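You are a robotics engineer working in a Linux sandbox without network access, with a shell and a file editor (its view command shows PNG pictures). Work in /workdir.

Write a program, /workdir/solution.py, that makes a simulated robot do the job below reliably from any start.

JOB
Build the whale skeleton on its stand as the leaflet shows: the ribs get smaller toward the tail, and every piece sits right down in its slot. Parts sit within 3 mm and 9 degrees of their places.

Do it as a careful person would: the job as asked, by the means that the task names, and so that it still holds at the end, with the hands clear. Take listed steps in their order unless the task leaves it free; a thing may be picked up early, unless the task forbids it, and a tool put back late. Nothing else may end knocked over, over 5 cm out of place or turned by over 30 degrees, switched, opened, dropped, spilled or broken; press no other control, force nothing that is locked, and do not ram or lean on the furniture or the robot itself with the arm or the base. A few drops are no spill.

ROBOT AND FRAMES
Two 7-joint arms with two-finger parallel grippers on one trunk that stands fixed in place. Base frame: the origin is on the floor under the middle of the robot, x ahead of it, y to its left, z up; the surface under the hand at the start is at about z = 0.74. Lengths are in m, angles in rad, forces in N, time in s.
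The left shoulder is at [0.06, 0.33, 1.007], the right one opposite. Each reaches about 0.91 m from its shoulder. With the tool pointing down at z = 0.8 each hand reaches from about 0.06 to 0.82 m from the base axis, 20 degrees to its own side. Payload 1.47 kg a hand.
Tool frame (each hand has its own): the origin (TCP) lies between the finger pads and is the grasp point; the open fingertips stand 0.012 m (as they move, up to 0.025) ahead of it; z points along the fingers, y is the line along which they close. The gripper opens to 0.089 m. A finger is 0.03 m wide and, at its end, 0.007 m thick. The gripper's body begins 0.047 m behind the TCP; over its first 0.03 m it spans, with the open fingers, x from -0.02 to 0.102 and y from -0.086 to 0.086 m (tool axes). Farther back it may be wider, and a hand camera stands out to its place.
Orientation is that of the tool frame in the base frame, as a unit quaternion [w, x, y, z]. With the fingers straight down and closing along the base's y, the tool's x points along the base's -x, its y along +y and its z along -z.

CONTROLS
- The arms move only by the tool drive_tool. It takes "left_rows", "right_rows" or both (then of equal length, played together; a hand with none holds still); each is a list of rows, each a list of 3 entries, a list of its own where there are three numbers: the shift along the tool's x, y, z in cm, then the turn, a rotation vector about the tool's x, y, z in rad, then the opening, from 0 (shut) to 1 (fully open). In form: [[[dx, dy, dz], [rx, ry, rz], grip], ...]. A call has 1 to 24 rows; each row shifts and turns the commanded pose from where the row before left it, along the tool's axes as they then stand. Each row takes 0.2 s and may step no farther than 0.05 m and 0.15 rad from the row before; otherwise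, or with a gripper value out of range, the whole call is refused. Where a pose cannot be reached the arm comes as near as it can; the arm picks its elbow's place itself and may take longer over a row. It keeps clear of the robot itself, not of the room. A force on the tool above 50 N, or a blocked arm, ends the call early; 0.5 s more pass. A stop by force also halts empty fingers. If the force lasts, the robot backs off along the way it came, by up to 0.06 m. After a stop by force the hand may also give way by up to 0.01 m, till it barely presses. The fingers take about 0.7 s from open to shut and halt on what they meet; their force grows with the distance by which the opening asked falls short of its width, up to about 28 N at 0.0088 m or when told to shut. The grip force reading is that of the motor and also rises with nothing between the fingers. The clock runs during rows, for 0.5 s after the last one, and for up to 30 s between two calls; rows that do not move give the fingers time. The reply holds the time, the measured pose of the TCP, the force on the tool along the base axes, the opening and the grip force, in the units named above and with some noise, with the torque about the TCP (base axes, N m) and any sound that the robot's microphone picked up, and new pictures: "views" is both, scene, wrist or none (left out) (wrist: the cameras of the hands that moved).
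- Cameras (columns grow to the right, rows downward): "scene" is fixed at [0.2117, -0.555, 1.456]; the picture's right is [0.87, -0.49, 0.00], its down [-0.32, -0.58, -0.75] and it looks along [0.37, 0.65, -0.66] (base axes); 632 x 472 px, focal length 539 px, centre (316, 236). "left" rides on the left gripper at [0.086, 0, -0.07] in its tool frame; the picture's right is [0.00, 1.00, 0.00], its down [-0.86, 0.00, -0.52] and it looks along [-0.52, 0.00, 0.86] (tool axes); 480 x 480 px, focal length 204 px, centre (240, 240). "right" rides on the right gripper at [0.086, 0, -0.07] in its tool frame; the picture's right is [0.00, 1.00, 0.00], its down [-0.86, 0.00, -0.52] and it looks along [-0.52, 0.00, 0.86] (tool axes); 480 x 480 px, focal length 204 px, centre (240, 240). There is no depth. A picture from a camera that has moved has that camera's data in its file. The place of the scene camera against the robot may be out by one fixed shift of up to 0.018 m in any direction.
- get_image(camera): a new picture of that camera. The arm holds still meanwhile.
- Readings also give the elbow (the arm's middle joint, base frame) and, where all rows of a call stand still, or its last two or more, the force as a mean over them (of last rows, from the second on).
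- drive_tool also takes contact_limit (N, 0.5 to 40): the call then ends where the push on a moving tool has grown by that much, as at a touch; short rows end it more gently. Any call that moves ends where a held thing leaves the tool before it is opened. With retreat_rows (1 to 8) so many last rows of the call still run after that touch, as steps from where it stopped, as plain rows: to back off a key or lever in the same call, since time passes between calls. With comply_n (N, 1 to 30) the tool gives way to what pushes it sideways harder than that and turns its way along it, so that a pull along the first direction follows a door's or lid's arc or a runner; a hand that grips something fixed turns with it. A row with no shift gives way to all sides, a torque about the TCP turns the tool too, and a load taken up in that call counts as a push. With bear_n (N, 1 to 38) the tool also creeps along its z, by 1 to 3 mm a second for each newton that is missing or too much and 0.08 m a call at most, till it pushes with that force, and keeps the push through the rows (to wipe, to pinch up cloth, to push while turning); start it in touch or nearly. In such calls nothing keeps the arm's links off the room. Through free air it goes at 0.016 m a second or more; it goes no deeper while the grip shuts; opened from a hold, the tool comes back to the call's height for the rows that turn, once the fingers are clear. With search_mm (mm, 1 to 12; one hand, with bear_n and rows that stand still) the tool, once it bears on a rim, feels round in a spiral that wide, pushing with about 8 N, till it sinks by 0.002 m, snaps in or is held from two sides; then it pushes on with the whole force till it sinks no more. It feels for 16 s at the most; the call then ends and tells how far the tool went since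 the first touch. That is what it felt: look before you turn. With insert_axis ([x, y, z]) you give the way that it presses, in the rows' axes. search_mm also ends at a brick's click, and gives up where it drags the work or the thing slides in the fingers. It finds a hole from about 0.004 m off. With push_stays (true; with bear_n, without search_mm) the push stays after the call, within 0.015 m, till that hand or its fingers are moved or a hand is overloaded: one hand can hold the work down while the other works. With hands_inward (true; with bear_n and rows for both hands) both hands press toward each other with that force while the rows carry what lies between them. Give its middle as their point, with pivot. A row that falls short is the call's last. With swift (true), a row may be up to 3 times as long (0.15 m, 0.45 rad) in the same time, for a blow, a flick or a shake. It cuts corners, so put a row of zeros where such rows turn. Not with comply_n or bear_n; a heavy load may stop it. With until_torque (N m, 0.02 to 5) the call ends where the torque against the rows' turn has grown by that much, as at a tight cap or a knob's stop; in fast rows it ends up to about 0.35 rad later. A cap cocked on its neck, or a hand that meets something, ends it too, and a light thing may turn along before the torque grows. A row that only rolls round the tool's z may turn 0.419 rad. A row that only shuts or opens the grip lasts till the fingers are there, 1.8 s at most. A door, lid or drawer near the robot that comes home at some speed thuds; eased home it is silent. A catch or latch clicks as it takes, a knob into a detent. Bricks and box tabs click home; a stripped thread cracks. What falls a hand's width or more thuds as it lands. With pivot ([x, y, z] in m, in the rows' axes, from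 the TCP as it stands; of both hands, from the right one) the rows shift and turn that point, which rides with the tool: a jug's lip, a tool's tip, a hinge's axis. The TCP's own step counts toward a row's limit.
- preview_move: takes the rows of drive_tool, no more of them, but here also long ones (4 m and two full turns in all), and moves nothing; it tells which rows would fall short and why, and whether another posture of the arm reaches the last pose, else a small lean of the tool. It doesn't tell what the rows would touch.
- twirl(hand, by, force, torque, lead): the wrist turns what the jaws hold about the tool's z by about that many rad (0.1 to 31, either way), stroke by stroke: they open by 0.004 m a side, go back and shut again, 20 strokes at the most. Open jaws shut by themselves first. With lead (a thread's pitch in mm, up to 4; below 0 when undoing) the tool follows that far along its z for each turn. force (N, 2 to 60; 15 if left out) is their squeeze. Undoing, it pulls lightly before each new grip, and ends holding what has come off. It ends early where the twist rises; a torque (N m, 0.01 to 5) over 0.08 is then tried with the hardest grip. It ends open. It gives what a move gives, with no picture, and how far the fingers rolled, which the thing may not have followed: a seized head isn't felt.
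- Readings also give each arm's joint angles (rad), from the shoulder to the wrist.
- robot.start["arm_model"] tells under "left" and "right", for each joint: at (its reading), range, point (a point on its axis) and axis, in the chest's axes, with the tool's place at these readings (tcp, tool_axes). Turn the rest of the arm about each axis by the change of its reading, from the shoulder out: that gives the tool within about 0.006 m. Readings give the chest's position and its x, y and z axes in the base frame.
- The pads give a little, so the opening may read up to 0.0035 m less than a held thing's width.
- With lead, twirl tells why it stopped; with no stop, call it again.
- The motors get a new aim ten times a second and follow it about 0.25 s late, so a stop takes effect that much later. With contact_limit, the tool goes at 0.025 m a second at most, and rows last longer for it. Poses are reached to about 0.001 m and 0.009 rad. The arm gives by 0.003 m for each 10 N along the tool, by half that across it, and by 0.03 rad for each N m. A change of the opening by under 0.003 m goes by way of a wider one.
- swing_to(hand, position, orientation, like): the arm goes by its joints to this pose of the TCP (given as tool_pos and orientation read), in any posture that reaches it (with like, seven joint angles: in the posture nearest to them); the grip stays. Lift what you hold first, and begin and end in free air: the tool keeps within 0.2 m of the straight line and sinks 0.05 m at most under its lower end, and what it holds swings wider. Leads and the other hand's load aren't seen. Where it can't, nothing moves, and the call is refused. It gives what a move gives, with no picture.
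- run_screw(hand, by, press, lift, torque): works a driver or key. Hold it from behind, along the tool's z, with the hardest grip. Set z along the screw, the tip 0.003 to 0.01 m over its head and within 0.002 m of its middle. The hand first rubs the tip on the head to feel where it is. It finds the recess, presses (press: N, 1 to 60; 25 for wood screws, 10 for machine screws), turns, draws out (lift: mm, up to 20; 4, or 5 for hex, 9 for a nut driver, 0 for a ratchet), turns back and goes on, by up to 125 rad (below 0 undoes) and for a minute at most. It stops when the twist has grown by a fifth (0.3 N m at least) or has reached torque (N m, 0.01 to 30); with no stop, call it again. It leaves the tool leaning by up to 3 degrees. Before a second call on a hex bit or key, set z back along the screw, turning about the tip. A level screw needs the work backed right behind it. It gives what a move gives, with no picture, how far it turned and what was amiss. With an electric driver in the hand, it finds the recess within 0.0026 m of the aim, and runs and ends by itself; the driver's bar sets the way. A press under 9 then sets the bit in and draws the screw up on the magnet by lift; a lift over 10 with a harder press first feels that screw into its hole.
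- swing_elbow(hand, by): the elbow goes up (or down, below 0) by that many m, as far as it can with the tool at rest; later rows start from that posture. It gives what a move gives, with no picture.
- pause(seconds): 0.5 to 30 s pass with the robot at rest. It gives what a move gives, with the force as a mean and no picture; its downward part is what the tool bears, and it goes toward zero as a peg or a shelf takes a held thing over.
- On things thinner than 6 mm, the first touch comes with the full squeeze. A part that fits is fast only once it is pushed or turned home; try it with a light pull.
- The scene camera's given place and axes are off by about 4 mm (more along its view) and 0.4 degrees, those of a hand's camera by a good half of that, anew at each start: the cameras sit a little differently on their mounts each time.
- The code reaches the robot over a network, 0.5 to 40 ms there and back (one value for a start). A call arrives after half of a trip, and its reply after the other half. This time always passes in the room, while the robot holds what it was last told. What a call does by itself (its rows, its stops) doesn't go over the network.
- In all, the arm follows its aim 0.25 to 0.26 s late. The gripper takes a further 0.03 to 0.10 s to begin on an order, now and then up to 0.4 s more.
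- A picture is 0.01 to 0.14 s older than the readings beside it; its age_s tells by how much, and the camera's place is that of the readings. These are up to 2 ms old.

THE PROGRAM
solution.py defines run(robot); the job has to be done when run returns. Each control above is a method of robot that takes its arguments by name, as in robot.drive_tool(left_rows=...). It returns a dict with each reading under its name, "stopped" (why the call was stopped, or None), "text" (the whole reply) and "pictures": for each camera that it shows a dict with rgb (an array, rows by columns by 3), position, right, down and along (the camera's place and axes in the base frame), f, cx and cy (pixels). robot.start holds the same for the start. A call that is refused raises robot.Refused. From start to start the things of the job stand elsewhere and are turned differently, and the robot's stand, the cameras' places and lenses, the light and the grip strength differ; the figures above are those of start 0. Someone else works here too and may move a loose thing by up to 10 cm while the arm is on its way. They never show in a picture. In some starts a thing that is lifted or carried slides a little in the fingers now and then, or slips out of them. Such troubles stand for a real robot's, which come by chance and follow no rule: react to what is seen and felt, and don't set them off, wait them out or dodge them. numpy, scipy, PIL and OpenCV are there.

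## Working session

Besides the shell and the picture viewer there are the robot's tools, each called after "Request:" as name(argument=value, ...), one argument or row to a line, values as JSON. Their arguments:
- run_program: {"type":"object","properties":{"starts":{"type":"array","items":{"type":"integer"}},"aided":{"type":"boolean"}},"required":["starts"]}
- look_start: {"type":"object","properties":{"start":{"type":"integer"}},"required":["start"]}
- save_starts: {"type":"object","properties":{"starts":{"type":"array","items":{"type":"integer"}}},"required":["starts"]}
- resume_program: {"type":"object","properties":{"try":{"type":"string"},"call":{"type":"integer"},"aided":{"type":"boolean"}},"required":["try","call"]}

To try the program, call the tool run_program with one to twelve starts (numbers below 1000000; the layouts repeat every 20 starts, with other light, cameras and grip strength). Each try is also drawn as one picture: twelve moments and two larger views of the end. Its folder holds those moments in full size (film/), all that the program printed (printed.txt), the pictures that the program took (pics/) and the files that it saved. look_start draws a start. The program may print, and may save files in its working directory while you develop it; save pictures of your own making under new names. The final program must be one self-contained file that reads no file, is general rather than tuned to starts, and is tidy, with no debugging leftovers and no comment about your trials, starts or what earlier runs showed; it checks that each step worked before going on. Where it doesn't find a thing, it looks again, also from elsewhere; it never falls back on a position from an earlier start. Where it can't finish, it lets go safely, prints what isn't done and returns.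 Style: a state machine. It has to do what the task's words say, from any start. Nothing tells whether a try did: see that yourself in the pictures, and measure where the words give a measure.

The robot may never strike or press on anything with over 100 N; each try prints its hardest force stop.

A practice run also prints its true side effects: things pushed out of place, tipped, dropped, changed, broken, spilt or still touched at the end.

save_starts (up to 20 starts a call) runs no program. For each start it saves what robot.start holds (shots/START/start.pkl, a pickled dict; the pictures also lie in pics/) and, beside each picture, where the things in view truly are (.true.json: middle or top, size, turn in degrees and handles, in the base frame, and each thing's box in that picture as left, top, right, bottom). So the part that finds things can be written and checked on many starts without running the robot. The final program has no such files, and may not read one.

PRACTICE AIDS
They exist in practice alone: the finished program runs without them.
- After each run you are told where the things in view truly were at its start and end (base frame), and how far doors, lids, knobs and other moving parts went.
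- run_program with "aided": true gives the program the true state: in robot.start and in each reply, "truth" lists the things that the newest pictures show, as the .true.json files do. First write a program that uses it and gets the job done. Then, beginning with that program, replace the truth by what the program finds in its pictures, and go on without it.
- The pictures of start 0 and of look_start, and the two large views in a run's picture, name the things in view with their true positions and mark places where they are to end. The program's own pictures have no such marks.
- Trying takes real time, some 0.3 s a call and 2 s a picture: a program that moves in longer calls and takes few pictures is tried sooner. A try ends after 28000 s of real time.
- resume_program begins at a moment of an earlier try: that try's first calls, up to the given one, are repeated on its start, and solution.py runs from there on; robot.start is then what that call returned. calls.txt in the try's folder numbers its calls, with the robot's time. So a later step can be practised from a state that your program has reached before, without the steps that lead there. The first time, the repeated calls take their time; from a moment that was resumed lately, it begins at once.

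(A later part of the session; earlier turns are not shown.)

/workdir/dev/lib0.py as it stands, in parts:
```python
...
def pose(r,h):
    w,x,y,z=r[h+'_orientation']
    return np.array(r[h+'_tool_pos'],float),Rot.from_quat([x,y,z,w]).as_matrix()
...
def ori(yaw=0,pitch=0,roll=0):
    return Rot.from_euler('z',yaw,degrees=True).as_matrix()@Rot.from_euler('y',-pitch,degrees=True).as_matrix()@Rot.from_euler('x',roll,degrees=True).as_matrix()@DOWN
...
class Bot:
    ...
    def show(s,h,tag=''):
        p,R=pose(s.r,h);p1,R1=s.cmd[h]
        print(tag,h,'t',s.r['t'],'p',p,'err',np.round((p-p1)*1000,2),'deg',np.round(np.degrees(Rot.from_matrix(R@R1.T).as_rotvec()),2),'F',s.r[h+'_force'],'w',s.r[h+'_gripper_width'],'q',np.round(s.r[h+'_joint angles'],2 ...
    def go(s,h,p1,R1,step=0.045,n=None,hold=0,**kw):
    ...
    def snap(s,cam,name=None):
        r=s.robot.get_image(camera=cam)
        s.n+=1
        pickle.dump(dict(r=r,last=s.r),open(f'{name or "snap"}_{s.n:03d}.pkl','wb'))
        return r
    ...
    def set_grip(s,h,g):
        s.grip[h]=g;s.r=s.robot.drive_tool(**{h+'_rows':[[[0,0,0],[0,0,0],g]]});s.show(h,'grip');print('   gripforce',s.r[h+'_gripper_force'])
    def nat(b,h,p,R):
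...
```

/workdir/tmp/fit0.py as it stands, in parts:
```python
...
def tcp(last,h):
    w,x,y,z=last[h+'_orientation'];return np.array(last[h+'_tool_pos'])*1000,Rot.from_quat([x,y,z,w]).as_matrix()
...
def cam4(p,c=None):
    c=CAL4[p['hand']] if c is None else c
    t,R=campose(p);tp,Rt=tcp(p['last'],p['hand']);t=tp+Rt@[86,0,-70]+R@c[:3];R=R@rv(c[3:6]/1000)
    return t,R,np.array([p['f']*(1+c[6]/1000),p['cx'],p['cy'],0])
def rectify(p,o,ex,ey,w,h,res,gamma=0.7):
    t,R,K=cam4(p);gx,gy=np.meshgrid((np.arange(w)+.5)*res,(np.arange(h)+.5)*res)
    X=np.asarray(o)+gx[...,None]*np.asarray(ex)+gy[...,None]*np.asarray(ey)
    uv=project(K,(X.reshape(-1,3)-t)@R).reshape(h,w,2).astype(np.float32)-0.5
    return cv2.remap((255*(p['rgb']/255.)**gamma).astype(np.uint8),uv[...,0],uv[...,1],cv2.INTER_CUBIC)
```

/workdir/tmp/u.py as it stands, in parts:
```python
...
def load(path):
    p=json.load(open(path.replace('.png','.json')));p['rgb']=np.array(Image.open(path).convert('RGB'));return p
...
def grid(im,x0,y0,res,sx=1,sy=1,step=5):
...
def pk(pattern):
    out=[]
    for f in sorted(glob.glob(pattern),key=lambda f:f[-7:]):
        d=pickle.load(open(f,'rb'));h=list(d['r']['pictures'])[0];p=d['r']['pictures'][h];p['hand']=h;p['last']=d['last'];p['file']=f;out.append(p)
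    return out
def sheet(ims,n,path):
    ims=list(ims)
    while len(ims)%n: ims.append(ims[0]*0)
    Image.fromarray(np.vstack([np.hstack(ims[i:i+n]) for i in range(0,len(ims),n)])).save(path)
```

```bash
cd /workdir; grep -v "^left_\|^right_\|^chest\|^t:" runs/008_start4/printed.txt | cut -c1-260 | head -50
```

```text
[[-3.05433, 3.05433], [-2.02458, 2.05949], [-3.05433, 3.05433], [-0.05236, 3.15905], [-3.05433, 3.05433], [-1.65806, 3.10669], [-3.05433, 3.05433]] [[-3.05433, 3.05433], [-2.02458, 2.05949], [-3.05433, 3.05433], [-0.05236, 3.15905], [-3.05433, 3.05433], [-1.65
swing right t 3.5 p [ 0.3494 -0.3501  1.0001] err [-0.6 -0.1  0.1] deg [-0.23 -0.23 -0.11] F [-0.3, 0.4, -0.6] w 0.0889 q [-0.07 -0.65  0.    2.52  0.    1.28 -0.07] 
swing left t 5.8 p [0.6404 0.1701 0.9499] err [ 0.4  0.1 -0.1] deg [-0.16  0.    0.  ] F [-0.2, 0.0, -0.1] w 0.0887 q [ 0.26  0.46  0.01  1.47 -0.    1.21 -1.3 ] 
grip left t 7.1 p [0.6402 0.1701 0.9501] err [0.2 0.1 0.1] deg [-0.16  0.    0.  ] F [-0.3, 0.6, 0.4] w 0.0267 q [ 0.26  0.46  0.01  1.47 -0.    1.21 -1.3 ] 
   gripforce 0.0
go left t 9.2 p [0.6401 0.1701 0.8595] err [ 0.1  0.1 -0.5] deg [-0.16  0.    0.  ] F [0.1, -0.3, 0.0] w 0.0267 q [ 0.25  0.55  0.02  1.61 -0.01  0.99 -1.3 ] 
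grip left t 10.3 p [0.64   0.1701 0.8596] err [ 0.   0.1 -0.4] deg [-0.16  0.    0.  ] F [0.1, 0.3, -0.5] w 0.005 q [ 0.25  0.55  0.02  1.61 -0.01  0.99 -1.3 ] 
   gripforce 22.5
go left t 12.3 p [0.6409 0.17   0.921 ] err [0.9 0.  1. ] deg [-0.08 -0.08  0.  ] F [0.4, 0.4, -1.1] w 0.005 q [ 0.25  0.48  0.02  1.52 -0.01  1.13 -1.3 ] 
go left t 15.6 p [0.5351 0.0736 0.9212] err [0.1 0.6 1.2] deg [-0.23  0.23 -0.11] F [0.9, -0.3, -0.1] w 0.005 q [ 0.58  0.28 -0.1   1.83  0.04  1.04  0.47] 
go left t 18.1 p [0.535  0.0755 0.8851] err [0.  0.  0.1] deg [-0.23  0.23 -0.11] F [-0.4, 0.7, -0.8] w 0.005 q [ 0.58  0.32 -0.1   1.88  0.04  0.95  0.46] 
dy 2.5
go left t 20.2 p [0.5357 0.0752 0.8812] err [ 0.7 -0.3  5.2] deg [-0.23  0.23 -0.11] F [0.2, 0.4, 1.0] w 0.005 q [ 0.58  0.32 -0.1   1.88  0.04  0.94  0.46] stopped in row 8 (left hand): the force on the tool changed by as much as was asked; the commanded pose
go left t 21.1 p [0.5337 0.0753 0.8865] err [-1.3 -0.2  0.5] deg [ 0.34 -0.34 -0.11] F [-0.7, -0.3, -0.4] w 0.005 q [ 0.59  0.31 -0.1   1.89  0.03  0.95  0.47] 
go left t 22.2 p [0.534  0.0745 0.8864] err [-1.  -0.1  1.4] deg [ 0.46 -0.23 -0.11] F [-1.4, 0.8, 3.4] w 0.005 q [ 0.59  0.31 -0.1   1.88  0.03  0.95  0.48] 
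dy 1.6
go left t 23.7 p [0.5344 0.0742 0.8865] err [-0.6 -0.4 10.5] deg [ 0.34 -0.34 -0.11] F [-0.6, -0.1, 0.3] w 0.005 q [ 0.59  0.31 -0.1   1.88  0.03  0.95  0.48] stopped in row 5 (left hand): the force on the tool changed by as much as was asked; the commanded po
go left t 24.4 p [0.535  0.0745 0.8867] err [ 0.  -0.1  0.7] deg [-0.11  0.11  0.34] F [0.3, 0.6, 2.6] w 0.005 q [ 0.58  0.31 -0.1   1.88  0.04  0.95  0.47] 
go left t 25.5 p [0.5355 0.074  0.8868] err [0.5 0.  1.8] deg [0.11 0.23 0.34] F [-0.5, 1.5, 4.3] w 0.005 q [ 0.58  0.32 -0.1   1.87  0.04  0.96  0.48] 
dy 1.0
go left t 26.9 p [0.5348 0.074  0.8866] err [-0.2  0.  10.6] deg [ 0.11 -0.    0.34] F [0.0, 0.5, 1.8] w 0.005 q [ 0.58  0.31 -0.1   1.88  0.04  0.95  0.48] stopped in row 5 (left hand): the force on the tool changed by as much as was asked; the commanded pose
go left t 27.6 p [0.5348 0.0739 0.8866] err [-0.2 -0.1  0.6] deg [-0.46  0.   -0.11] F [0.4, 0.8, 0.6] w 0.005 q [ 0.58  0.31 -0.09  1.88  0.04  0.94  0.46] 
go left t 28.7 p [0.5353 0.074  0.8865] err [0.3 0.5 1.5] deg [-0.46  0.   -0.11] F [-0.6, -0.2, 2.2] w 0.005 q [ 0.58  0.31 -0.09  1.88  0.04  0.95  0.46] 
dy 0.5
go left t 30.1 p [0.5352 0.074  0.8865] err [ 0.2  0.5 10.5] deg [-0.46  0.   -0.11] F [-1.1, 0.1, 0.9] w 0.005 q [ 0.58  0.31 -0.09  1.88  0.04  0.95  0.46] stopped in row 4 (left hand): the force on the tool changed by as much as was asked; the commanded pos
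go left t 30.8 p [0.5343 0.0737 0.8866] err [-0.7  0.2  0.6] deg [ 0.11  0.11 -0.11] F [-1.0, -0.1, 0.3] w 0.005 q [ 0.58  0.31 -0.09  1.88  0.03  0.95  0.47] 
go left t 31.9 p [0.5344 0.0731 0.8865] err [-0.6  0.1  1.5] deg [ 0.23 -0.   -0.11] F [-0.6, 0.8, 2.3] w 0.005 q [ 0.58  0.32 -0.1   1.88  0.03  0.96  0.48] 
dy 0
go left t 33.2 p [0.5343 0.0729 0.8865] err [-0.7 -0.1 10.5] deg [ 0.23  0.11 -0.11] F [0.5, 0.1, 1.8] w 0.005 q [ 0.58  0.32 -0.09  1.88  0.03  0.96  0.47] stopped in row 4 (left hand): the force on the tool changed by as much as was asked; the commanded pose
go left t 34.0 p [0.5356 0.0726 0.8864] err [ 0.6 -0.4  0.4] deg [ 0.11  0.11 -0.11] F [-0.4, -0.1, 0.6] w 0.005 q [ 0.58  0.32 -0.09  1.87  0.04  0.96  0.47] 
go left t 35.1 p [0.5352 0.0748 0.8834] err [ 0.2 -0.2  0.4] deg [-0.34  0.   -0.11] F [0.3, -1.9, 0.0] w 0.005 q [ 0.58  0.32 -0.09  1.88  0.04  0.94  0.46] 
search left t 52.8 p [0.5361 0.0753 0.8715] err [  1.1   0.3 -11.5] deg [-0.46 -0.34 -1.03] F [-0.6, -2.2, 7.2] w 0.0051 q [ 0.56  0.33 -0.08  1.9   0.04  0.9   0.44] 
left joints allow a turn about the tool's z of: [3.665, -3.142]
the left tool went since the first touch: [0.0002, 0.0006, -0.0032]
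pause left t 53.8 p [0.5361 0.0754 0.8715] err [0.  0.1 0. ] deg [-0.11  0.   -0.  ] F [-0.3, -2.2, 7.9] w 0.0051 q [ 0.56  0.33 -0.08  1.9   0.04  0.9   0.44] 
go left t 55.3 p [0.536  0.0756 0.8715] err [-0.1  0.3 -1.5] deg [-0.12 -0.11  0.92] F [-0.8, -1.9, 6.1] w 0.0047 q [ 0.56  0.33 -0.08  1.91  0.04  0.9   0.46] 
go left t 57.0 p [0.5363 0.0757 0.8715] err [ 0.2  0.4 -3. ] deg [-0.12  0.12  1.03] F [0.0, -1.5, 5.2] w 0.0047 q [ 0.56  0.33 -0.08  1.9   0.04  0.9   0.46] 
go left t 60.1 p [0.5363 0.0755 0.8714] err [0.2 0.2 2.9] deg [-0.23  0.01  1.03] F [-0.8, -0.8, 11.2] w 0.0047 q [ 0.56  0.33 -0.08  1.91  0.04  0.9   0.46] 
pause left t 61.1 p [0.5363 0.0755 0.8714] err [0.2 0.2 2.9] deg [-0.23  0.01  1.03] F [-0.5, -1.1, 12.4] w 0.0047 q [ 0.56  0.33 -0.08  1.91  0.04  0.9   0.46] 
go left t 63.4 p [0.5362 0.0757 0.8714] err [-0.1  0.2 -3. ] deg [0.11 0.   0.  ] F [-0.4, -1.0, 9.4] w 0.0047 q [ 0.56  0.33 -0.08  1.91  0.04  0.9   0.46] 
go left t 64.9 p [0.5357 0.0758 0.8714] err [-0.6  0.3  3. ] deg [ 0.11 -0.11  0.  ] F [0.5, -2.4, 1.5] w 0.0047 q [ 0.56  0.33 -0.08  1.91  0.04  0.9   0.46] stopped in row 5 (left hand): the force on the tool changed by as much as was asked; the commanded po
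go left t 67.6 p [0.5373 0.0751 0.8714] err [-2.4 -0.7  0. ] deg [ 0.11  0.8  -0.  ] F [-1.0, -2.1, -0.1] w 0.0051 q [ 0.56  0.34 -0.08  1.89  0.04  0.92  0.46] 
go left t 70.3 p [0.536  0.0756 0.8713] err [ 0.3 -0.2 -0.1] deg [ 0.11  0.11 -0.  ] F [1.7, -2.9, 1.0] w 0.0051 q [ 0.56  0.33 -0.08  1.91  0.04  0.9   0.46] 
grip left t 71.4 p [0.5351 0.0766 0.8702] err [-0.6  0.8 -1.2] deg [ 0.57  0.69 -0.  ] F [0.0, 0.6, -0.7] w 0.0269 q [ 0.56  0.34 -0.08  1.9   0.04  0.91  0.46] 
   gripforce 0.1
go left t 73.9 p [0.5354 0.0752 0.9513] err [-0.3 -0.6 -0.1] deg [ 0.46  0.69 -0.  ] F [0.1, 0.2, 0.2] w 0.0269 q [ 0.56  0.25 -0.08  1.78  0.02  1.12  0.48] 
   T {'name': 'stand leg', 'centre': [0.535, 0.073, 0.817], 'size': [0.04, 0.005, 0.115], 'yaw': 0.0, 'tilt': 0, 'foot_top_z': [0.759, 0.874]}
   T {'name': 'stand leg', 'centre': [0.64, 0.095, 0.807], 'size': [0.04, 0.005, 0.115], 'yaw': -90.0, 'tilt': 0, 'foot_top_z': [0.749, 0.864]}
```

```bash
cd /workdir/tmp; cat > a8.py <<'E'
from fit0 import *
import pickle,glob
for f in sorted(glob.glob('/workdir/runs/008_start4/leg*.pkl')):
    d=pickle.load(open(f,'rb'));print([t for t in d['r']['truth'] if 'leg' in t['name']]);print(d['last']['left_tool_pos'],d['last']['left_orientation'],d['last'].keys())
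sheet([cv2.resize((255*(p['rgb']/255)**.6).astype(np.uint8),None,fx=2,fy=2,interpolation=cv2.INTER_CUBIC) for p in pk('/workdir/runs/008_start4/leg*.pkl')],2,'s1.png')
E
python a8.py; cut -c1-250 ../runs/008_start4/calls.txt | head -14
```

```text
[{'name': 'stand leg', 'centre': [0.535, 0.073, 0.869], 'size': [0.04, 0.005, 0.115], 'yaw': 0.0, 'tilt': 0, 'foot_top_z': [0.811, 0.926]}, {'name': 'stand leg', 'centre': [0.64, 0.095, 0.807], 'size': [0.04, 0.005, 0.115], 'yaw': -90.0, 'tilt': 0, 'foot_top_z': [0.749, 0.864]}]
[0.5351, 0.0736, 0.9212] [0.002, 1.0, -0.001, -0.002] dict_keys(['stopped', 'text', 't', 'left_tool_pos', 'left_orientation', 'left_force', 'left_mean force', 'left_wrist_torque', 'left_gripper_width', 'left_gripper_force', 'left_joint angles', 'left_elbow', 'right_tool_pos', 'right_orientation', 'right_force', 'right_mean force', 'right_wrist_torque', 'right_gripper_width', 'right_gripper_force', 'right_joint angles', 'right_elbow', "left joints allow a turn about the tool's z of", 'chest position', 'chest axes', 'truth', 'pictures'])
[{'name': 'stand leg', 'centre': [0.535, 0.073, 0.817], 'size': [0.04, 0.005, 0.115], 'yaw': 0.0, 'tilt': 0, 'foot_top_z': [0.759, 0.874]}, {'name': 'stand leg', 'centre': [0.64, 0.095, 0.807], 'size': [0.04, 0.005, 0.115], 'yaw': -90.0, 'tilt': 0, 'foot_top_z': [0.749, 0.864]}]
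[0.5354, 0.0752, 0.9513] [0.001, 1.0, 0.0, -0.002] dict_keys(['stopped', 'text', 't', 'left_tool_pos', 'left_orientation', 'left_force', 'left_mean force', 'left_wrist_torque', 'left_gripper_width', 'left_gripper_force', 'left_joint angles', 'left_elbow', 'right_tool_pos', 'right_orientation', 'right_force', 'right_mean force', 'right_wrist_torque', 'right_gripper_width', 'right_gripper_force', 'right_joint angles', 'right_elbow', "left joints allow a turn about the tool's z of", 'chest position', 'chest axes', 'truth', 'pictures'])
1 3.5 s swing_to
2 5.8 s swing_to
3 7.1 s drive_tool
4 9.2 s drive_tool
5 10.3 s drive_tool
6 12.3 s drive_tool
7 15.6 s drive_tool
8 15.6 s get_image
9 18.1 s drive_tool
10 20.2 s drive_tool
11 21.1 s drive_tool
12 22.2 s drive_tool
13 23.7 s drive_tool
14 24.4 s drive_tool
```

View /workdir/tmp/s1.png

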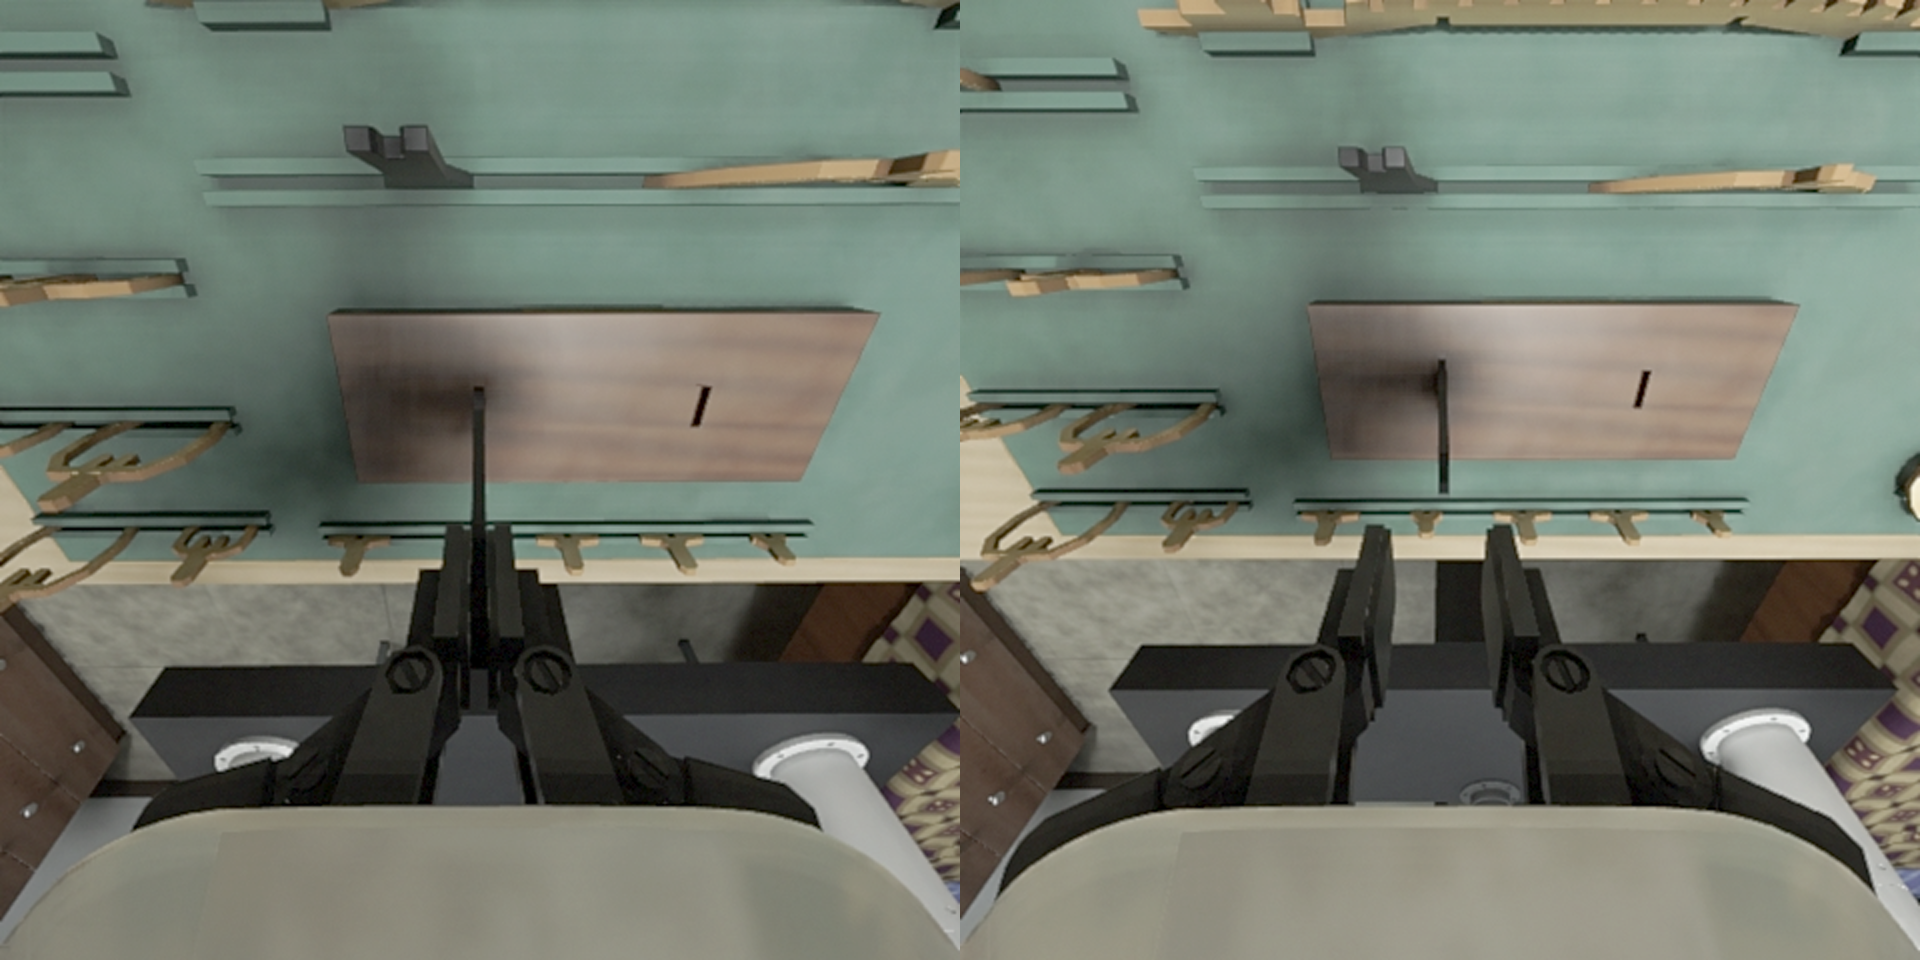

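```bash
cd /workdir; cat > dev/exp1.py <<'E'
def mm(*v): return np.array(v,float)/1000
def truth(b,names,cam='left'):
    r=b.snap(cam)
    for t in r['truth']:
        if any(n in str(t.get('name','')) for n in names): print('   T',t['centre'],t['yaw'],t['tilt'],t['foot_top_z']);break
def run(robot):
    b=Bot(robot);h='left';b.grip[h]=0;b.cmd[h]=(mm(535,73,920),ori(180))
    for dy in (2.5,1.6,1.0,0.5,0):
        b.go(h,mm(535,73+dy,885),ori(180),step=0.005,hold=2);truth(b,['leg'])
        print('dy',dy);b.go(h,mm(535,73+dy,876),ori(180),step=0.001,contact_limit=4);truth(b,['leg'])
        b.go(h,mm(535,73+dy,886),ori(180),step=0.003);truth(b,['leg'])
E
cat dev/lib0.py dev/kin0.py dev/exp1.py > solution.py
```

```text
(no output)
```

Request:
resume_program(
  try="008_start4",
  call=7,
  aided=true,
)

```text
start 4: the program ran to its end; ended at 34 s after 30 calls; force stops 0; side effects: whale leg1 is still touched; picture: runs/009_start4/film.png
truly, at the start (base frame, m): stand leg middle [0.64, 0.17, 0.807], turned -90.0 degrees; stand leg middle [0.64, 0.095, 0.807], turned -90.0 degrees; whale spine middle [0.7, 0.015, 0.771], turned -90.0 degrees; flipper piece middle [0.64, -0.08, 0.787], turned -90.0 degrees; large rib middle [0.44, 0.35, 0.797], turned -90.0 degrees; large rib middle [0.52, 0.26, 0.797], turned -90.0 degrees; large rib middle [0.6, 0.35, 0.797], turned -90.0 degrees; medium rib middle [0.52, 0.355, 0.789], turned -90.0 degrees; medium rib middle [0.6, 0.255, 0.789], turned -90.0 degrees; small rib middle [0.44, 0.255, 0.781], turned -90.0 degrees; small rib middle [0.68, 0.31, 0.781], turned -90.0 degrees; wide tail bone middle [0.43, 0.16, 0.772], turned -90.0 degrees; wide tail bone middle [0.43, 0.01, 0.772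], turned -90.0 degrees; wide tail bone middle [0.43, -0.065, 0.772], turned -90.0 degrees; narrow tail bone middle [0.43, 0.085, 0.768], turned -90.0 degrees; narrow tail bone middle [0.43, -0.135, 0.768], turned -90.0 degrees
truly, at the end (base frame, m): stand leg middle [0.536, 0.074, 0.829], turned 0.0 degrees; stand leg middle [0.64, 0.095, 0.807], turned -90.0 degrees; whale spine middle [0.7, 0.015, 0.771], turned -90.0 degrees; flipper piece middle [0.64, -0.08, 0.787], turned -90.0 degrees; large rib middle [0.44, 0.35, 0.797], turned -90.0 degrees; large rib middle [0.52, 0.26, 0.797], turned -90.0 degrees; large rib middle [0.6, 0.35, 0.797], turned -90.0 degrees; medium rib middle [0.52, 0.355, 0.789], turned -90.0 degrees; medium rib middle [0.6, 0.255, 0.789], turned -90.0 degrees; small rib middle [0.44, 0.255, 0.781], turned -90.0 degrees; small rib middle [0.68, 0.31, 0.781], turned -90.0 degrees; wide tail bone middle [0.43, 0.16, 0.772], turned -90.0 degrees; wide tail bone middle [0.43, 0.01, 0.772], turned -90.0 degrees; wide tail bone middle [0.43, -0.065, 0.772], turned -90.0 degrees; narrow tail bone middle [0.43, 0.085, 0.768], turned -90.0 degrees; narrow tail bone middle [0.43, -0.135, 0.768], turned -90.0 degrees
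1  0.23  0.46] F [-0.4, 0.8, 0.3] w 0.0046 q [ 0.58  0.31 -0.1   1.88  0.04  0.95  0.47] 
   T [0.535, 0.075, 0.829] 0.0 1 [0.771, 0.887]
go left t 25.4 p [0.535  0.074  0.8857] err [0.  0.  0.7] deg [0.11 0.23 0.46] F [0.3, 0.2, 3.1] w 0.0046 q [ 0.58  0.32 -0.1   1.88  0.04  0.95  0.48] 
   T [0.535, 0.074, 0.829] 0.0 1 [0.771, 0.887]
dy 1.0
go left t 26.9 p [0.5349 0.0737 0.8857] err [-0.1 -0.3  9.7] deg [-0.11  0.23  0.34] F [-0.4, 0.3, 1.1] w 0.0046 q [ 0.58  0.32 -0.1   1.88  0.04  0.95  0.47] stopped in row 5 (left hand): the force on the tool changed by as much as was asked; the commanded pose now lies on the row's line, as far along as the tool got
   T [0.535, 0.074, 0.829] 0.0 1 [0.771, 0.887]
go left t 27.7 p [0.5356 0.0746 0.8868] err [0.6 0.6 0.8] deg [-0.   -0.34 -0.11] F [0.0, 0.5, 0.6] w 0.0046 q [ 0.58  0.31 -0.1   1.88  0.04  0.94  0.47] 
   T [0.536, 0.075, 0.83] 0.0 0 [0.772, 0.887]
go left t 28.9 p [0.5357 0.0734 0.886 ] err [ 0.7 -0.1  1. ] deg [-0.11 -0.34 -0.11] F [0.3, -0.7, -0.6] w 0.0046 q [ 0.58  0.31 -0.1   1.88  0.04  0.94  0.47] 
   T [0.536, 0.074, 0.829] 0.0 0 [0.771, 0.887]
dy 0.5
go left t 30.1 p [0.5357 0.0734 0.886 ] err [ 0.7 -0.1 10. ] deg [-0.   -0.23 -0.11] F [-0.3, -0.2, 0.4] w 0.0046 q [ 0.58  0.31 -0.1   1.88  0.04  0.94  0.47] stopped in row 4 (left hand): the force on the tool changed by as much as was asked; the commanded pose now lies on the row's line, as far along as the tool got
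   T [0.536, 0.074, 0.829] 0.0 0 [0.771, 0.887]
go left t 30.8 p [0.5341 0.0735 0.8859] err [-0.9  0.  -0.1] deg [-0.11  0.34 -0.23] F [-1.3, -0.7, 0.8] w 0.0046 q [ 0.58  0.31 -0.09  1.88  0.04  0.95  0.47] 
   T [0.534, 0.074, 0.829] 0.0 1 [0.771, 0.887]
go left t 32.0 p [0.5342 0.0734 0.8859] err [-0.8  0.4  0.9] deg [ 0.    0.23 -0.11] F [-0.4, -0.1, 1.9] w 0.0046 q [ 0.58  0.32 -0.09  1.88  0.04  0.95  0.47] 
   T [0.534, 0.074, 0.829] 0.0 1 [0.771, 0.887]
dy 0
go left t 33.5 p [0.5342 0.0734 0.8859] err [-0.8  0.4  9.9] deg [ 0.    0.23 -0.11] F [0.1, 0.1, 1.9] w 0.0046 q [ 0.58  0.32 -0.09  1.88  0.04  0.95  0.47] stopped in row 5 (left hand): the force on the tool changed by as much as was asked; the commanded pose now lies on the row's line, as far along as the tool got
   T [0.534, 0.074, 0.829] 0.0 1 [0.771, 0.887]
go left t 34.2 p [0.5352 0.0735 0.8857] err [ 0.2  0.5 -0.3] deg [-0.   -0.23 -0.11] F [-0.5, 0.0, 0.7] w 0.0046 q [ 0.58  0.31 -0.09  1.88  0.03  0.94  0.47] 
   T [0.536, 0.074, 0.829] 0.0 0 [0.771, 0.887]
```

```bash
cd /workdir; cut -c1-135 runs/009_start4/printed.txt | head -16; cd tmp; cat > a8.py <<'E'
from fit0 import *
sheet([cv2.resize((255*(p['rgb'][150:400,170:310]/255)**.6).astype(np.uint8),None,fx=3,fy=3,interpolation=cv2.INTER_CUBIC) for p in pk('/workdir/runs/009_start4/snap*.pkl')[:4]],4,'s1.png')
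E
python a8.py
```

```text
go left t 18.1 p [0.5349 0.0754 0.8852] err [-0.1 -0.1  0.2] deg [-0.23  0.23 -0.11] F [-0.6, 0.4, 0.1] w 0.0046 q [ 0.58  0.31 -0.1   
   T [0.535, 0.075, 0.833] 0.0 0 [0.775, 0.89]
dy 2.5
go left t 20.2 p [0.5354 0.0751 0.8814] err [ 0.4 -0.4  5.4] deg [-0.23  0.23 -0.11] F [-0.6, 0.8, 0.6] w 0.0046 q [ 0.58  0.32 -0.1   
   T [0.535, 0.075, 0.829] 0.0 0 [0.771, 0.887]
go left t 21.1 p [0.5345 0.0755 0.8864] err [-0.5  0.   0.4] deg [ 0.34 -0.34 -0.11] F [-0.1, 0.1, -0.1] w 0.0046 q [ 0.59  0.31 -0.1  
   T [0.535, 0.076, 0.829] 0.0 0 [0.771, 0.887]
go left t 22.2 p [0.5346 0.0749 0.8858] err [-0.4  0.3  0.8] deg [ 0.34 -0.34 -0.11] F [-0.6, 1.2, 2.6] w 0.0046 q [ 0.59  0.31 -0.1   
   T [0.535, 0.075, 0.829] 0.0 1 [0.771, 0.886]
dy 1.6
go left t 23.6 p [0.5346 0.0747 0.8858] err [-0.4  0.1  9.8] deg [ 0.34 -0.34 -0.11] F [-0.2, -0.3, 1.4] w 0.0046 q [ 0.59  0.31 -0.1  
   T [0.535, 0.075, 0.829] 0.0 1 [0.771, 0.887]
go left t 24.3 p [0.5346 0.0748 0.8859] err [-0.4  0.2 -0.1] deg [-0.11  0.23  0.46] F [-0.4, 0.8, 0.3] w 0.0046 q [ 0.58  0.31 -0.1   
   T [0.535, 0.075, 0.829] 0.0 1 [0.771, 0.887]
go left t 25.4 p [0.535  0.074  0.8857] err [0.  0.  0.7] deg [0.11 0.23 0.46] F [0.3, 0.2, 3.1] w 0.0046 q [ 0.58  0.32 -0.1   1.88  0
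   T [0.535, 0.074, 0.829] 0.0 1 [0.771, 0.887]
```

View /workdir/tmp/s1.png

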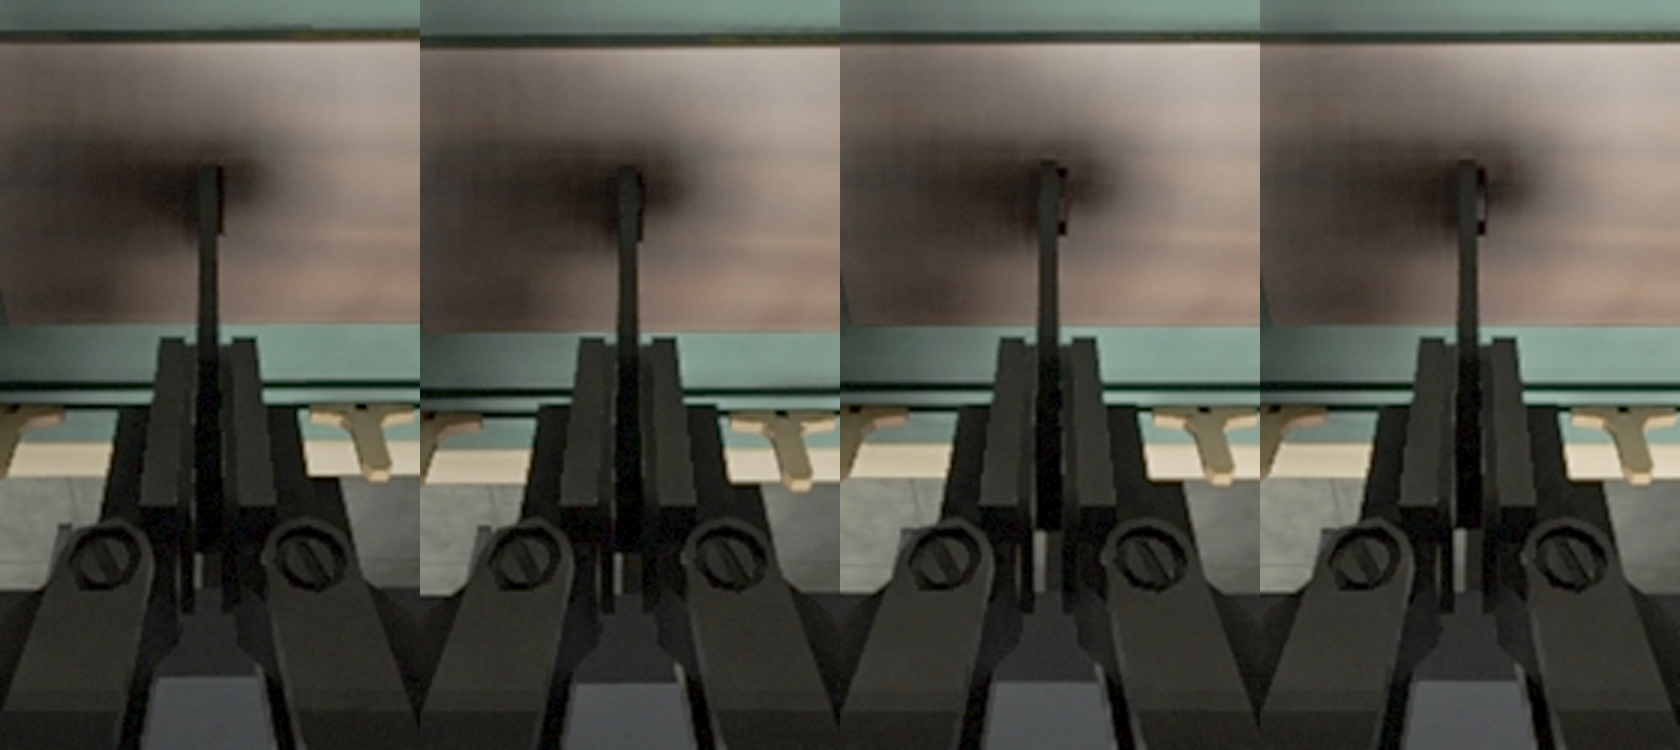

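```bash
cd /workdir/tmp; cat > a9.py <<'E'
from fit0 import *
from u import grid
P=pk('/workdir/runs/007_start4/grip_*.pkl');ims=[];res=0.5
for p in P:
    tp,Rt=tcp(p['last'],'left');loc=Rt.T@(cam4(p)[0]-tp);print(loc,p['last']['left_gripper_width'])
    ex=Rt[:,0] if abs(loc[1])>abs(loc[0]) else Rt[:,1]
    ims.append(grid(rectify(p,tp-140*ex-240*Rt[:,2],ex,Rt[:,2],560,560,res),-140,-240,res,1,1,20))
sheet(ims,3,'s1.png')
E
python a9.py
```

```text
[ 17.25  192.568   1.981] 0.0055
[191.946 -16.943   0.092] 0.0055
[191.845 -17.044  -0.107] 0.0139
[191.945 -17.044  -0.107] 0.0619
[191.845 -16.944  -0.107] 0.0888
[-192.576   18.716    2.34 ] 0.0054
[-192.576   18.716    2.34 ] 0.0131
[-192.576   18.716    2.34 ] 0.062
[-192.612   18.336    2.204] 0.0888
```

View /workdir/tmp/s1.png

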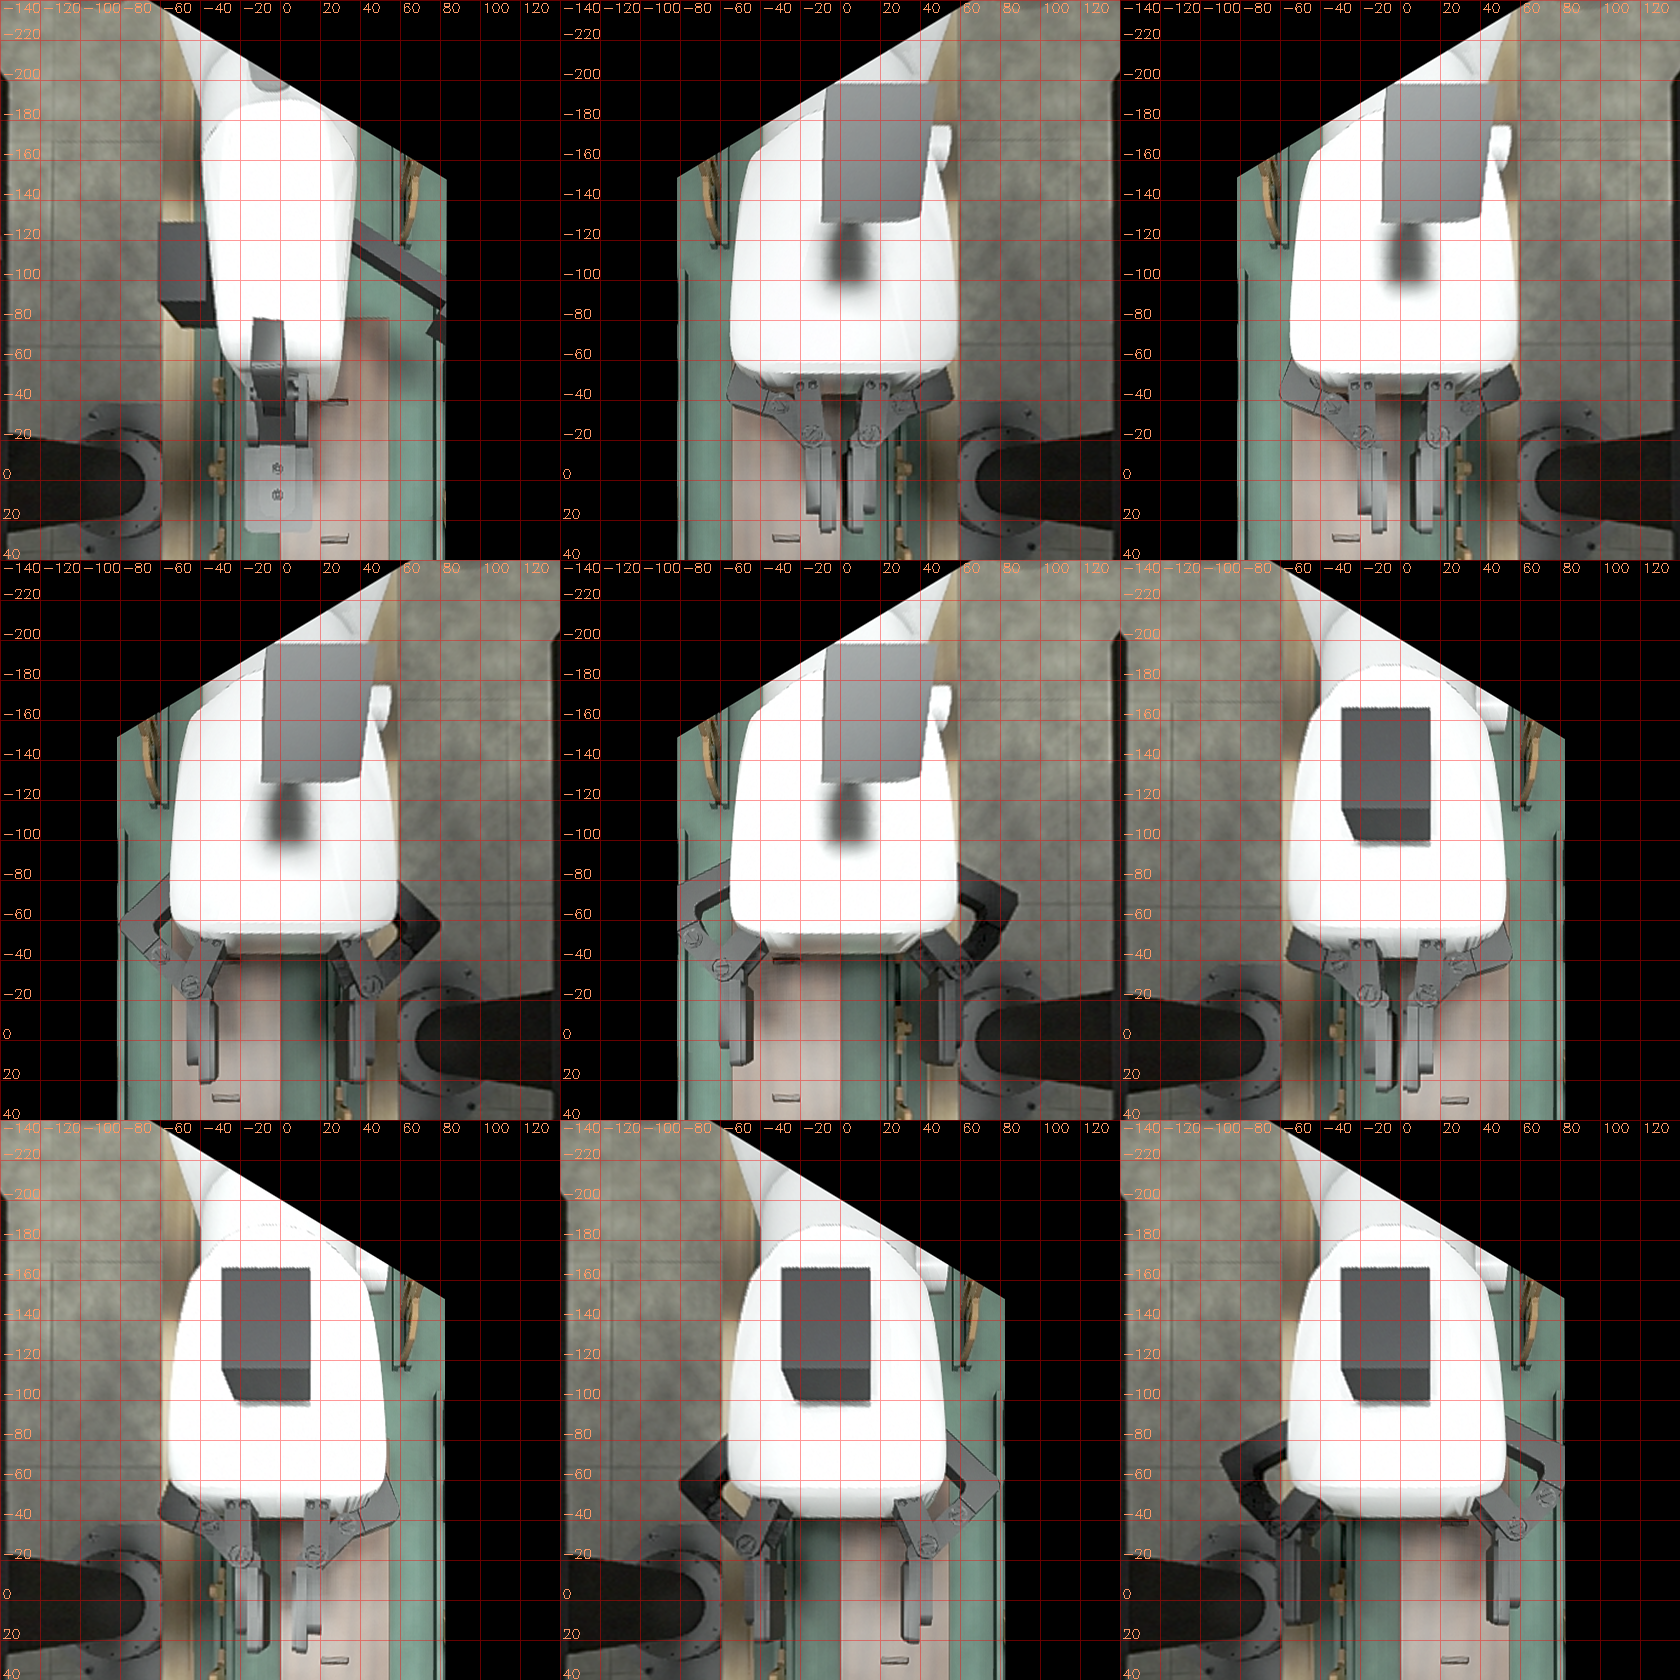

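```bash
cd /workdir; cat > dev/exp2.py <<'E'
def mm(*v): return np.array(v,float)/1000
def truth(b,name,cam,tag):
    r=b.snap(cam,tag);p=pose(b.r,cam)[0]
    T=[t for t in r['truth'] if name in t['name']]
    for t in sorted(T,key=lambda t:np.linalg.norm(np.array(t['centre'])-p))[:1]+[t for t in r['truth'] if 'spine' in t['name'] and name!='spine' and t['centre'][2]>0.8]: print('   T',tag,t['name'],t['centre'],t['yaw'],t['tilt'],t['foot_top_z'])
def job(b,h,name,pick,yaw0,op,place,yaw1,touch,search=False,op2=None):
    print('=====',name);robot=b.robot
    b.nat(h,mm(pick[0],pick[1],pick[2]+70),ori(yaw0));b.set_grip(h,op);truth(b,name,h,'hover')
    b.go(h,mm(*pick),ori(yaw0),step=0.012,hold=1);b.set_grip(h,0);truth(b,name,h,'grip')
    b.go(h,mm(pick[0],pick[1],pick[2]+15),ori(yaw0),step=0.005)
    b.go(h,mm(pick[0],pick[1],1000),ori(yaw0),step=0.02)
    b.go(h,mm(place[0],place[1],1000),ori(yaw1),step=0.025)
    b.go(h,mm(place[0],place[1],touch+10),ori(yaw1),step=0.012,hold=2);truth(b,name,h,'above')
    b.go(h,mm(place[0],place[1],touch+3),ori(yaw1),step=0.003)
    b.go(h,mm(place[0],place[1],place[2]-6),ori(yaw1),step=0.002,contact_limit=4)
    z=b.r[h+'_tool_pos'][2]*1000;print('   short by',round(z-place[2],1))
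    if z-place[2]>7 and search:
        truth(b,name,h,'stuck')
        b.r=robot.drive_tool(**{h+'_rows':[[[0,0,0],[0,0,0],0]]*2},bear_n=6,search_mm=3);b.cmd[h]=pose(b.r,h);b.show(h,'search');print([l for l in b.r['text'].split('\n') if 'touch' in l])
        z=b.r[h+'_tool_pos'][2]*1000;print('   short by',round(z-place[2],1))
    truth(b,name,h,'seated')
    b.set_grip(h,op2 or op)
    p,R=b.cmd[h];b.go(h,p+mm(0,0,20),R,step=0.005);b.go(h,np.r_[p[:2],0.99],R,step=0.02,hold=1);truth(b,name,h,'done')
def run(robot):
    b=Bot(robot);h='left'
    b.nat('right',mm(350,-350,1000),ori(180))
    job(b,h,'leg',(640,170,860),90,0.3,(535,73,870),180,882,True)
    job(b,h,'leg',(640,95,860),90,0.3,(535,-53,870),180,882,True)
    job(b,h,'spine',(700,12,793),90,0.3,(535,11.5,883),90,903)
    fl=lambda y:854+20-14*(y/126)**2
    for name,x,y,H,n in (('large',440,350,66,1),('large',520,260,66,2),('large',600,350,66,3),('medium',520,355,50,4),('medium',600,255,50,5),('small',440,255,34,6),('small',680,310,34,7)):
        ys=90-18*n;job(b,h,name,(x+6,y,749+H+35.5),180,0.3,(535,10+ys-6,fl(ys)+35.5),90,fl(ys)+35.5+24)
    job(b,h,'flipper',(646,-80,749+50+35.5),180,0.3,(535,106,fl(90)+35.5),270,fl(90)+35.5+24)
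    for name,y,n in (('wide',160,8),('wide',10,9),('wide',-65,10),('narrow',85,11),('narrow',-135,12)):
        ys=90-18*n;job(b,h,name,(424,y,749+14+35.5),0,0.3,(535,10+ys-6,fl(ys)+35.5),90,fl(ys)+35.5+24)
    b.nat('left',mm(350,400,1000),ori(180));h='right'
    job(b,h,'fluke',(445,-296,776.5),180,0.56,(515,-155,870.5),180,879.5,True,0.49)
    job(b,h,'jaw',(675,-295,773.8),90,0.8,(535,153,867.8),90,891.8,True)
    job(b,h,'skull',(576.5,-305.5,777),90,0.8,(535,143,883),90,895,True)
E
cat dev/lib0.py dev/kin0.py dev/exp2.py > solution.py
```

```text
(no output)
```

Request:
run_program(
  starts=[4],
  aided=true,
)

```text
start 4: the program crashed; ended at 240 s after 182 calls; force stops 0; side effects: whale bone8 on the floor; picture: runs/010_start4/film.png
truly, at the start (base frame, m): stand leg middle [0.64, 0.17, 0.807], turned -90.0 degrees; stand leg middle [0.64, 0.095, 0.807], turned -90.0 degrees; whale spine middle [0.7, 0.015, 0.771], turned -90.0 degrees; flipper piece middle [0.64, -0.08, 0.787], turned -90.0 degrees; large rib middle [0.44, 0.35, 0.797], turned -90.0 degrees; large rib middle [0.52, 0.26, 0.797], turned -90.0 degrees; large rib middle [0.6, 0.35, 0.797], turned -90.0 degrees; medium rib middle [0.52, 0.355, 0.789], turned -90.0 degrees; medium rib middle [0.6, 0.255, 0.789], turned -90.0 degrees; small rib middle [0.44, 0.255, 0.781], turned -90.0 degrees; small rib middle [0.68, 0.31, 0.781], turned -90.0 degrees; wide tail bone middle [0.43, 0.16, 0.772], turned -90.0 degrees; wide tail bone middle [0.43, 0.01, 0.772], turned -90.0 degrees; wide tail bone middle [0.43, -0.065, 0.772], turned -90.0 degrees; narrow tail bone middle [0.43, 0.085, 0.768], turned -90.0 degrees; narrow tail bone middle [0.43, -0.135,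 0.768], turned -90.0 degrees
truly, at the end (base frame, m): stand leg middle [0.534, 0.072, 0.817], turned 0.0 degrees; stand leg middle [0.534, -0.055, 0.817], turned 0.0 degrees; whale spine middle [0.551, 0.014, 0.794], turned -90.0 degrees; flipper piece middle [0.64, -0.08, 0.787], turned -90.0 degrees; large rib middle [0.519, 0.126, 0.789], turned -162.0 degrees; large rib middle [0.536, 0.026, 0.803], turned 178.0 degrees; large rib middle [0.564, 0.048, 0.798], turned -139.0 degrees; medium rib middle [0.528, 0.048, 0.792], turned 33.0 degrees; medium rib middle [0.531, -0.031, 0.795], turned 119.0 degrees; small rib middle [0.498, 0.013, 0.773], turned -17.0 degrees; wide tail bone middle [0.43, 0.16, 0.772], turned -90.0 degrees; wide tail bone middle [0.43, 0.01, 0.772], turned -90.0 degrees; wide tail bone middle [0.43, -0.065, 0.772], turned -90.0 degrees; narrow tail bone middle [0.43, 0.085, 0.768], turned -90.0 degrees; narrow tail bone middle [0.43, -0.135, 0.768], turned -90.0 degrees; whale jaw middle [0.675, -0.281, 0.761], turned -90.0 degrees
.46  0.38  1.38 -0.17  1.34 -0.82] 
go left t 230.9 p [ 0.5349 -0.0319  0.9423] err [-0.1   0.1  -0.06] deg [ 0.16 -0.    0.16] F [0.4, -0.3, -0.3] w 0.012 q [ 0.36  0.48  0.38  1.51 -0.18  1.19 -0.8 ] 
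   T above small rib [0.535, -0.026, 0.906] -180.0 0 [0.874, 0.938]
go left t 232.1 p [ 0.535  -0.032   0.9355] err [0.   0.   0.14] deg [ 0.16 -0.    0.16] F [0.4, -0.2, 0.4] w 0.012 q [ 0.36  0.48  0.38  1.52 -0.19  1.18 -0.8 ] 
go left t 236.0 p [ 0.5353 -0.0321  0.9033] err [ 0.3  -0.1   0.94] deg [ 0.16 -0.    0.16] F [0.6, -0.3, 0.3] w 0.012 q [ 0.36  0.51  0.37  1.57 -0.2   1.1  -0.79] 
   short by -5.1
   T seated small rib [0.535, -0.026, 0.867] -180.0 0 [0.835, 0.899]
grip left t 236.9 p [ 0.5353 -0.0321  0.9034] err [ 0.3  -0.1   1.04] deg [ 0.08 -0.08  0.16] F [0.0, -0.4, 0.2] w 0.0271 q [ 0.36  0.51  0.37  1.57 -0.2   1.1  -0.79] 
   gripforce 0.2
go left t 238.4 p [ 0.5349 -0.033   0.9231] err [-0.1  -1.    0.74] deg [ 0.08 -0.08  0.16] F [-0.4, 0.2, -0.2] w 0.0271 q [ 0.36  0.49  0.37  1.54 -0.19  1.14 -0.8 ] 
go left t 239.9 p [ 0.5357 -0.0312  0.9912] err [0.7 0.8 1.2] deg [-0.   -0.16  0.16] F [1.4, 0.4, 0.0] w 0.0271 q [ 0.36  0.46  0.38  1.4  -0.17  1.32 -0.82] 
   T done small rib [0.498, 0.013, 0.773] -17.0 90 [0.771, 0.776]
===== flipper
Traceback (most recent call last):
  File "solution.py", line 131, in run
    job(b,h,'flipper',(646,-80,749+50+35.5),180,0.3,(535,106,fl(90)+35.5),270,fl(90)+35.5+24)
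    ~~~^^^^^^^^^^^^^^^^^^^^^^^^^^^^^^^^^^^^^^^^^^^^^^^^^^^^^^^^^^^^^^^^^^^^^^^^^^^^^^^^^^^^^^
  File "solution.py", line 106, in job
    b.nat(h,mm(pick[0],pick[1],pick[2]+70),ori(yaw0));b.set_grip(h,op);truth(b,name,h,'hover')
    ~~~~~^^^^^^^^^^^^^^^^^^^^^^^^^^^^^^^^^^^^^^^^^^^^
  File "solution.py", line 70, in nat
    b.swing(h,p,R,like=best[0])
    ~~~~~~~^^^^^^^^^^^^^^^^^^^^
  File "solution.py", line 41, in swing
    s.r=s.robot.swing_to(hand=h,position=list(map(float,p)),orientation=quat(R),**kw)
        ~~~~~~~~~~~~~~~~^^^^^^^^^^^^^^^^^^^^^^^^^^^^^^^^^^^^^^^^^^^^^^^^^^^^^^^^^^^^^
Refused: it found no way there; nothing moved
```

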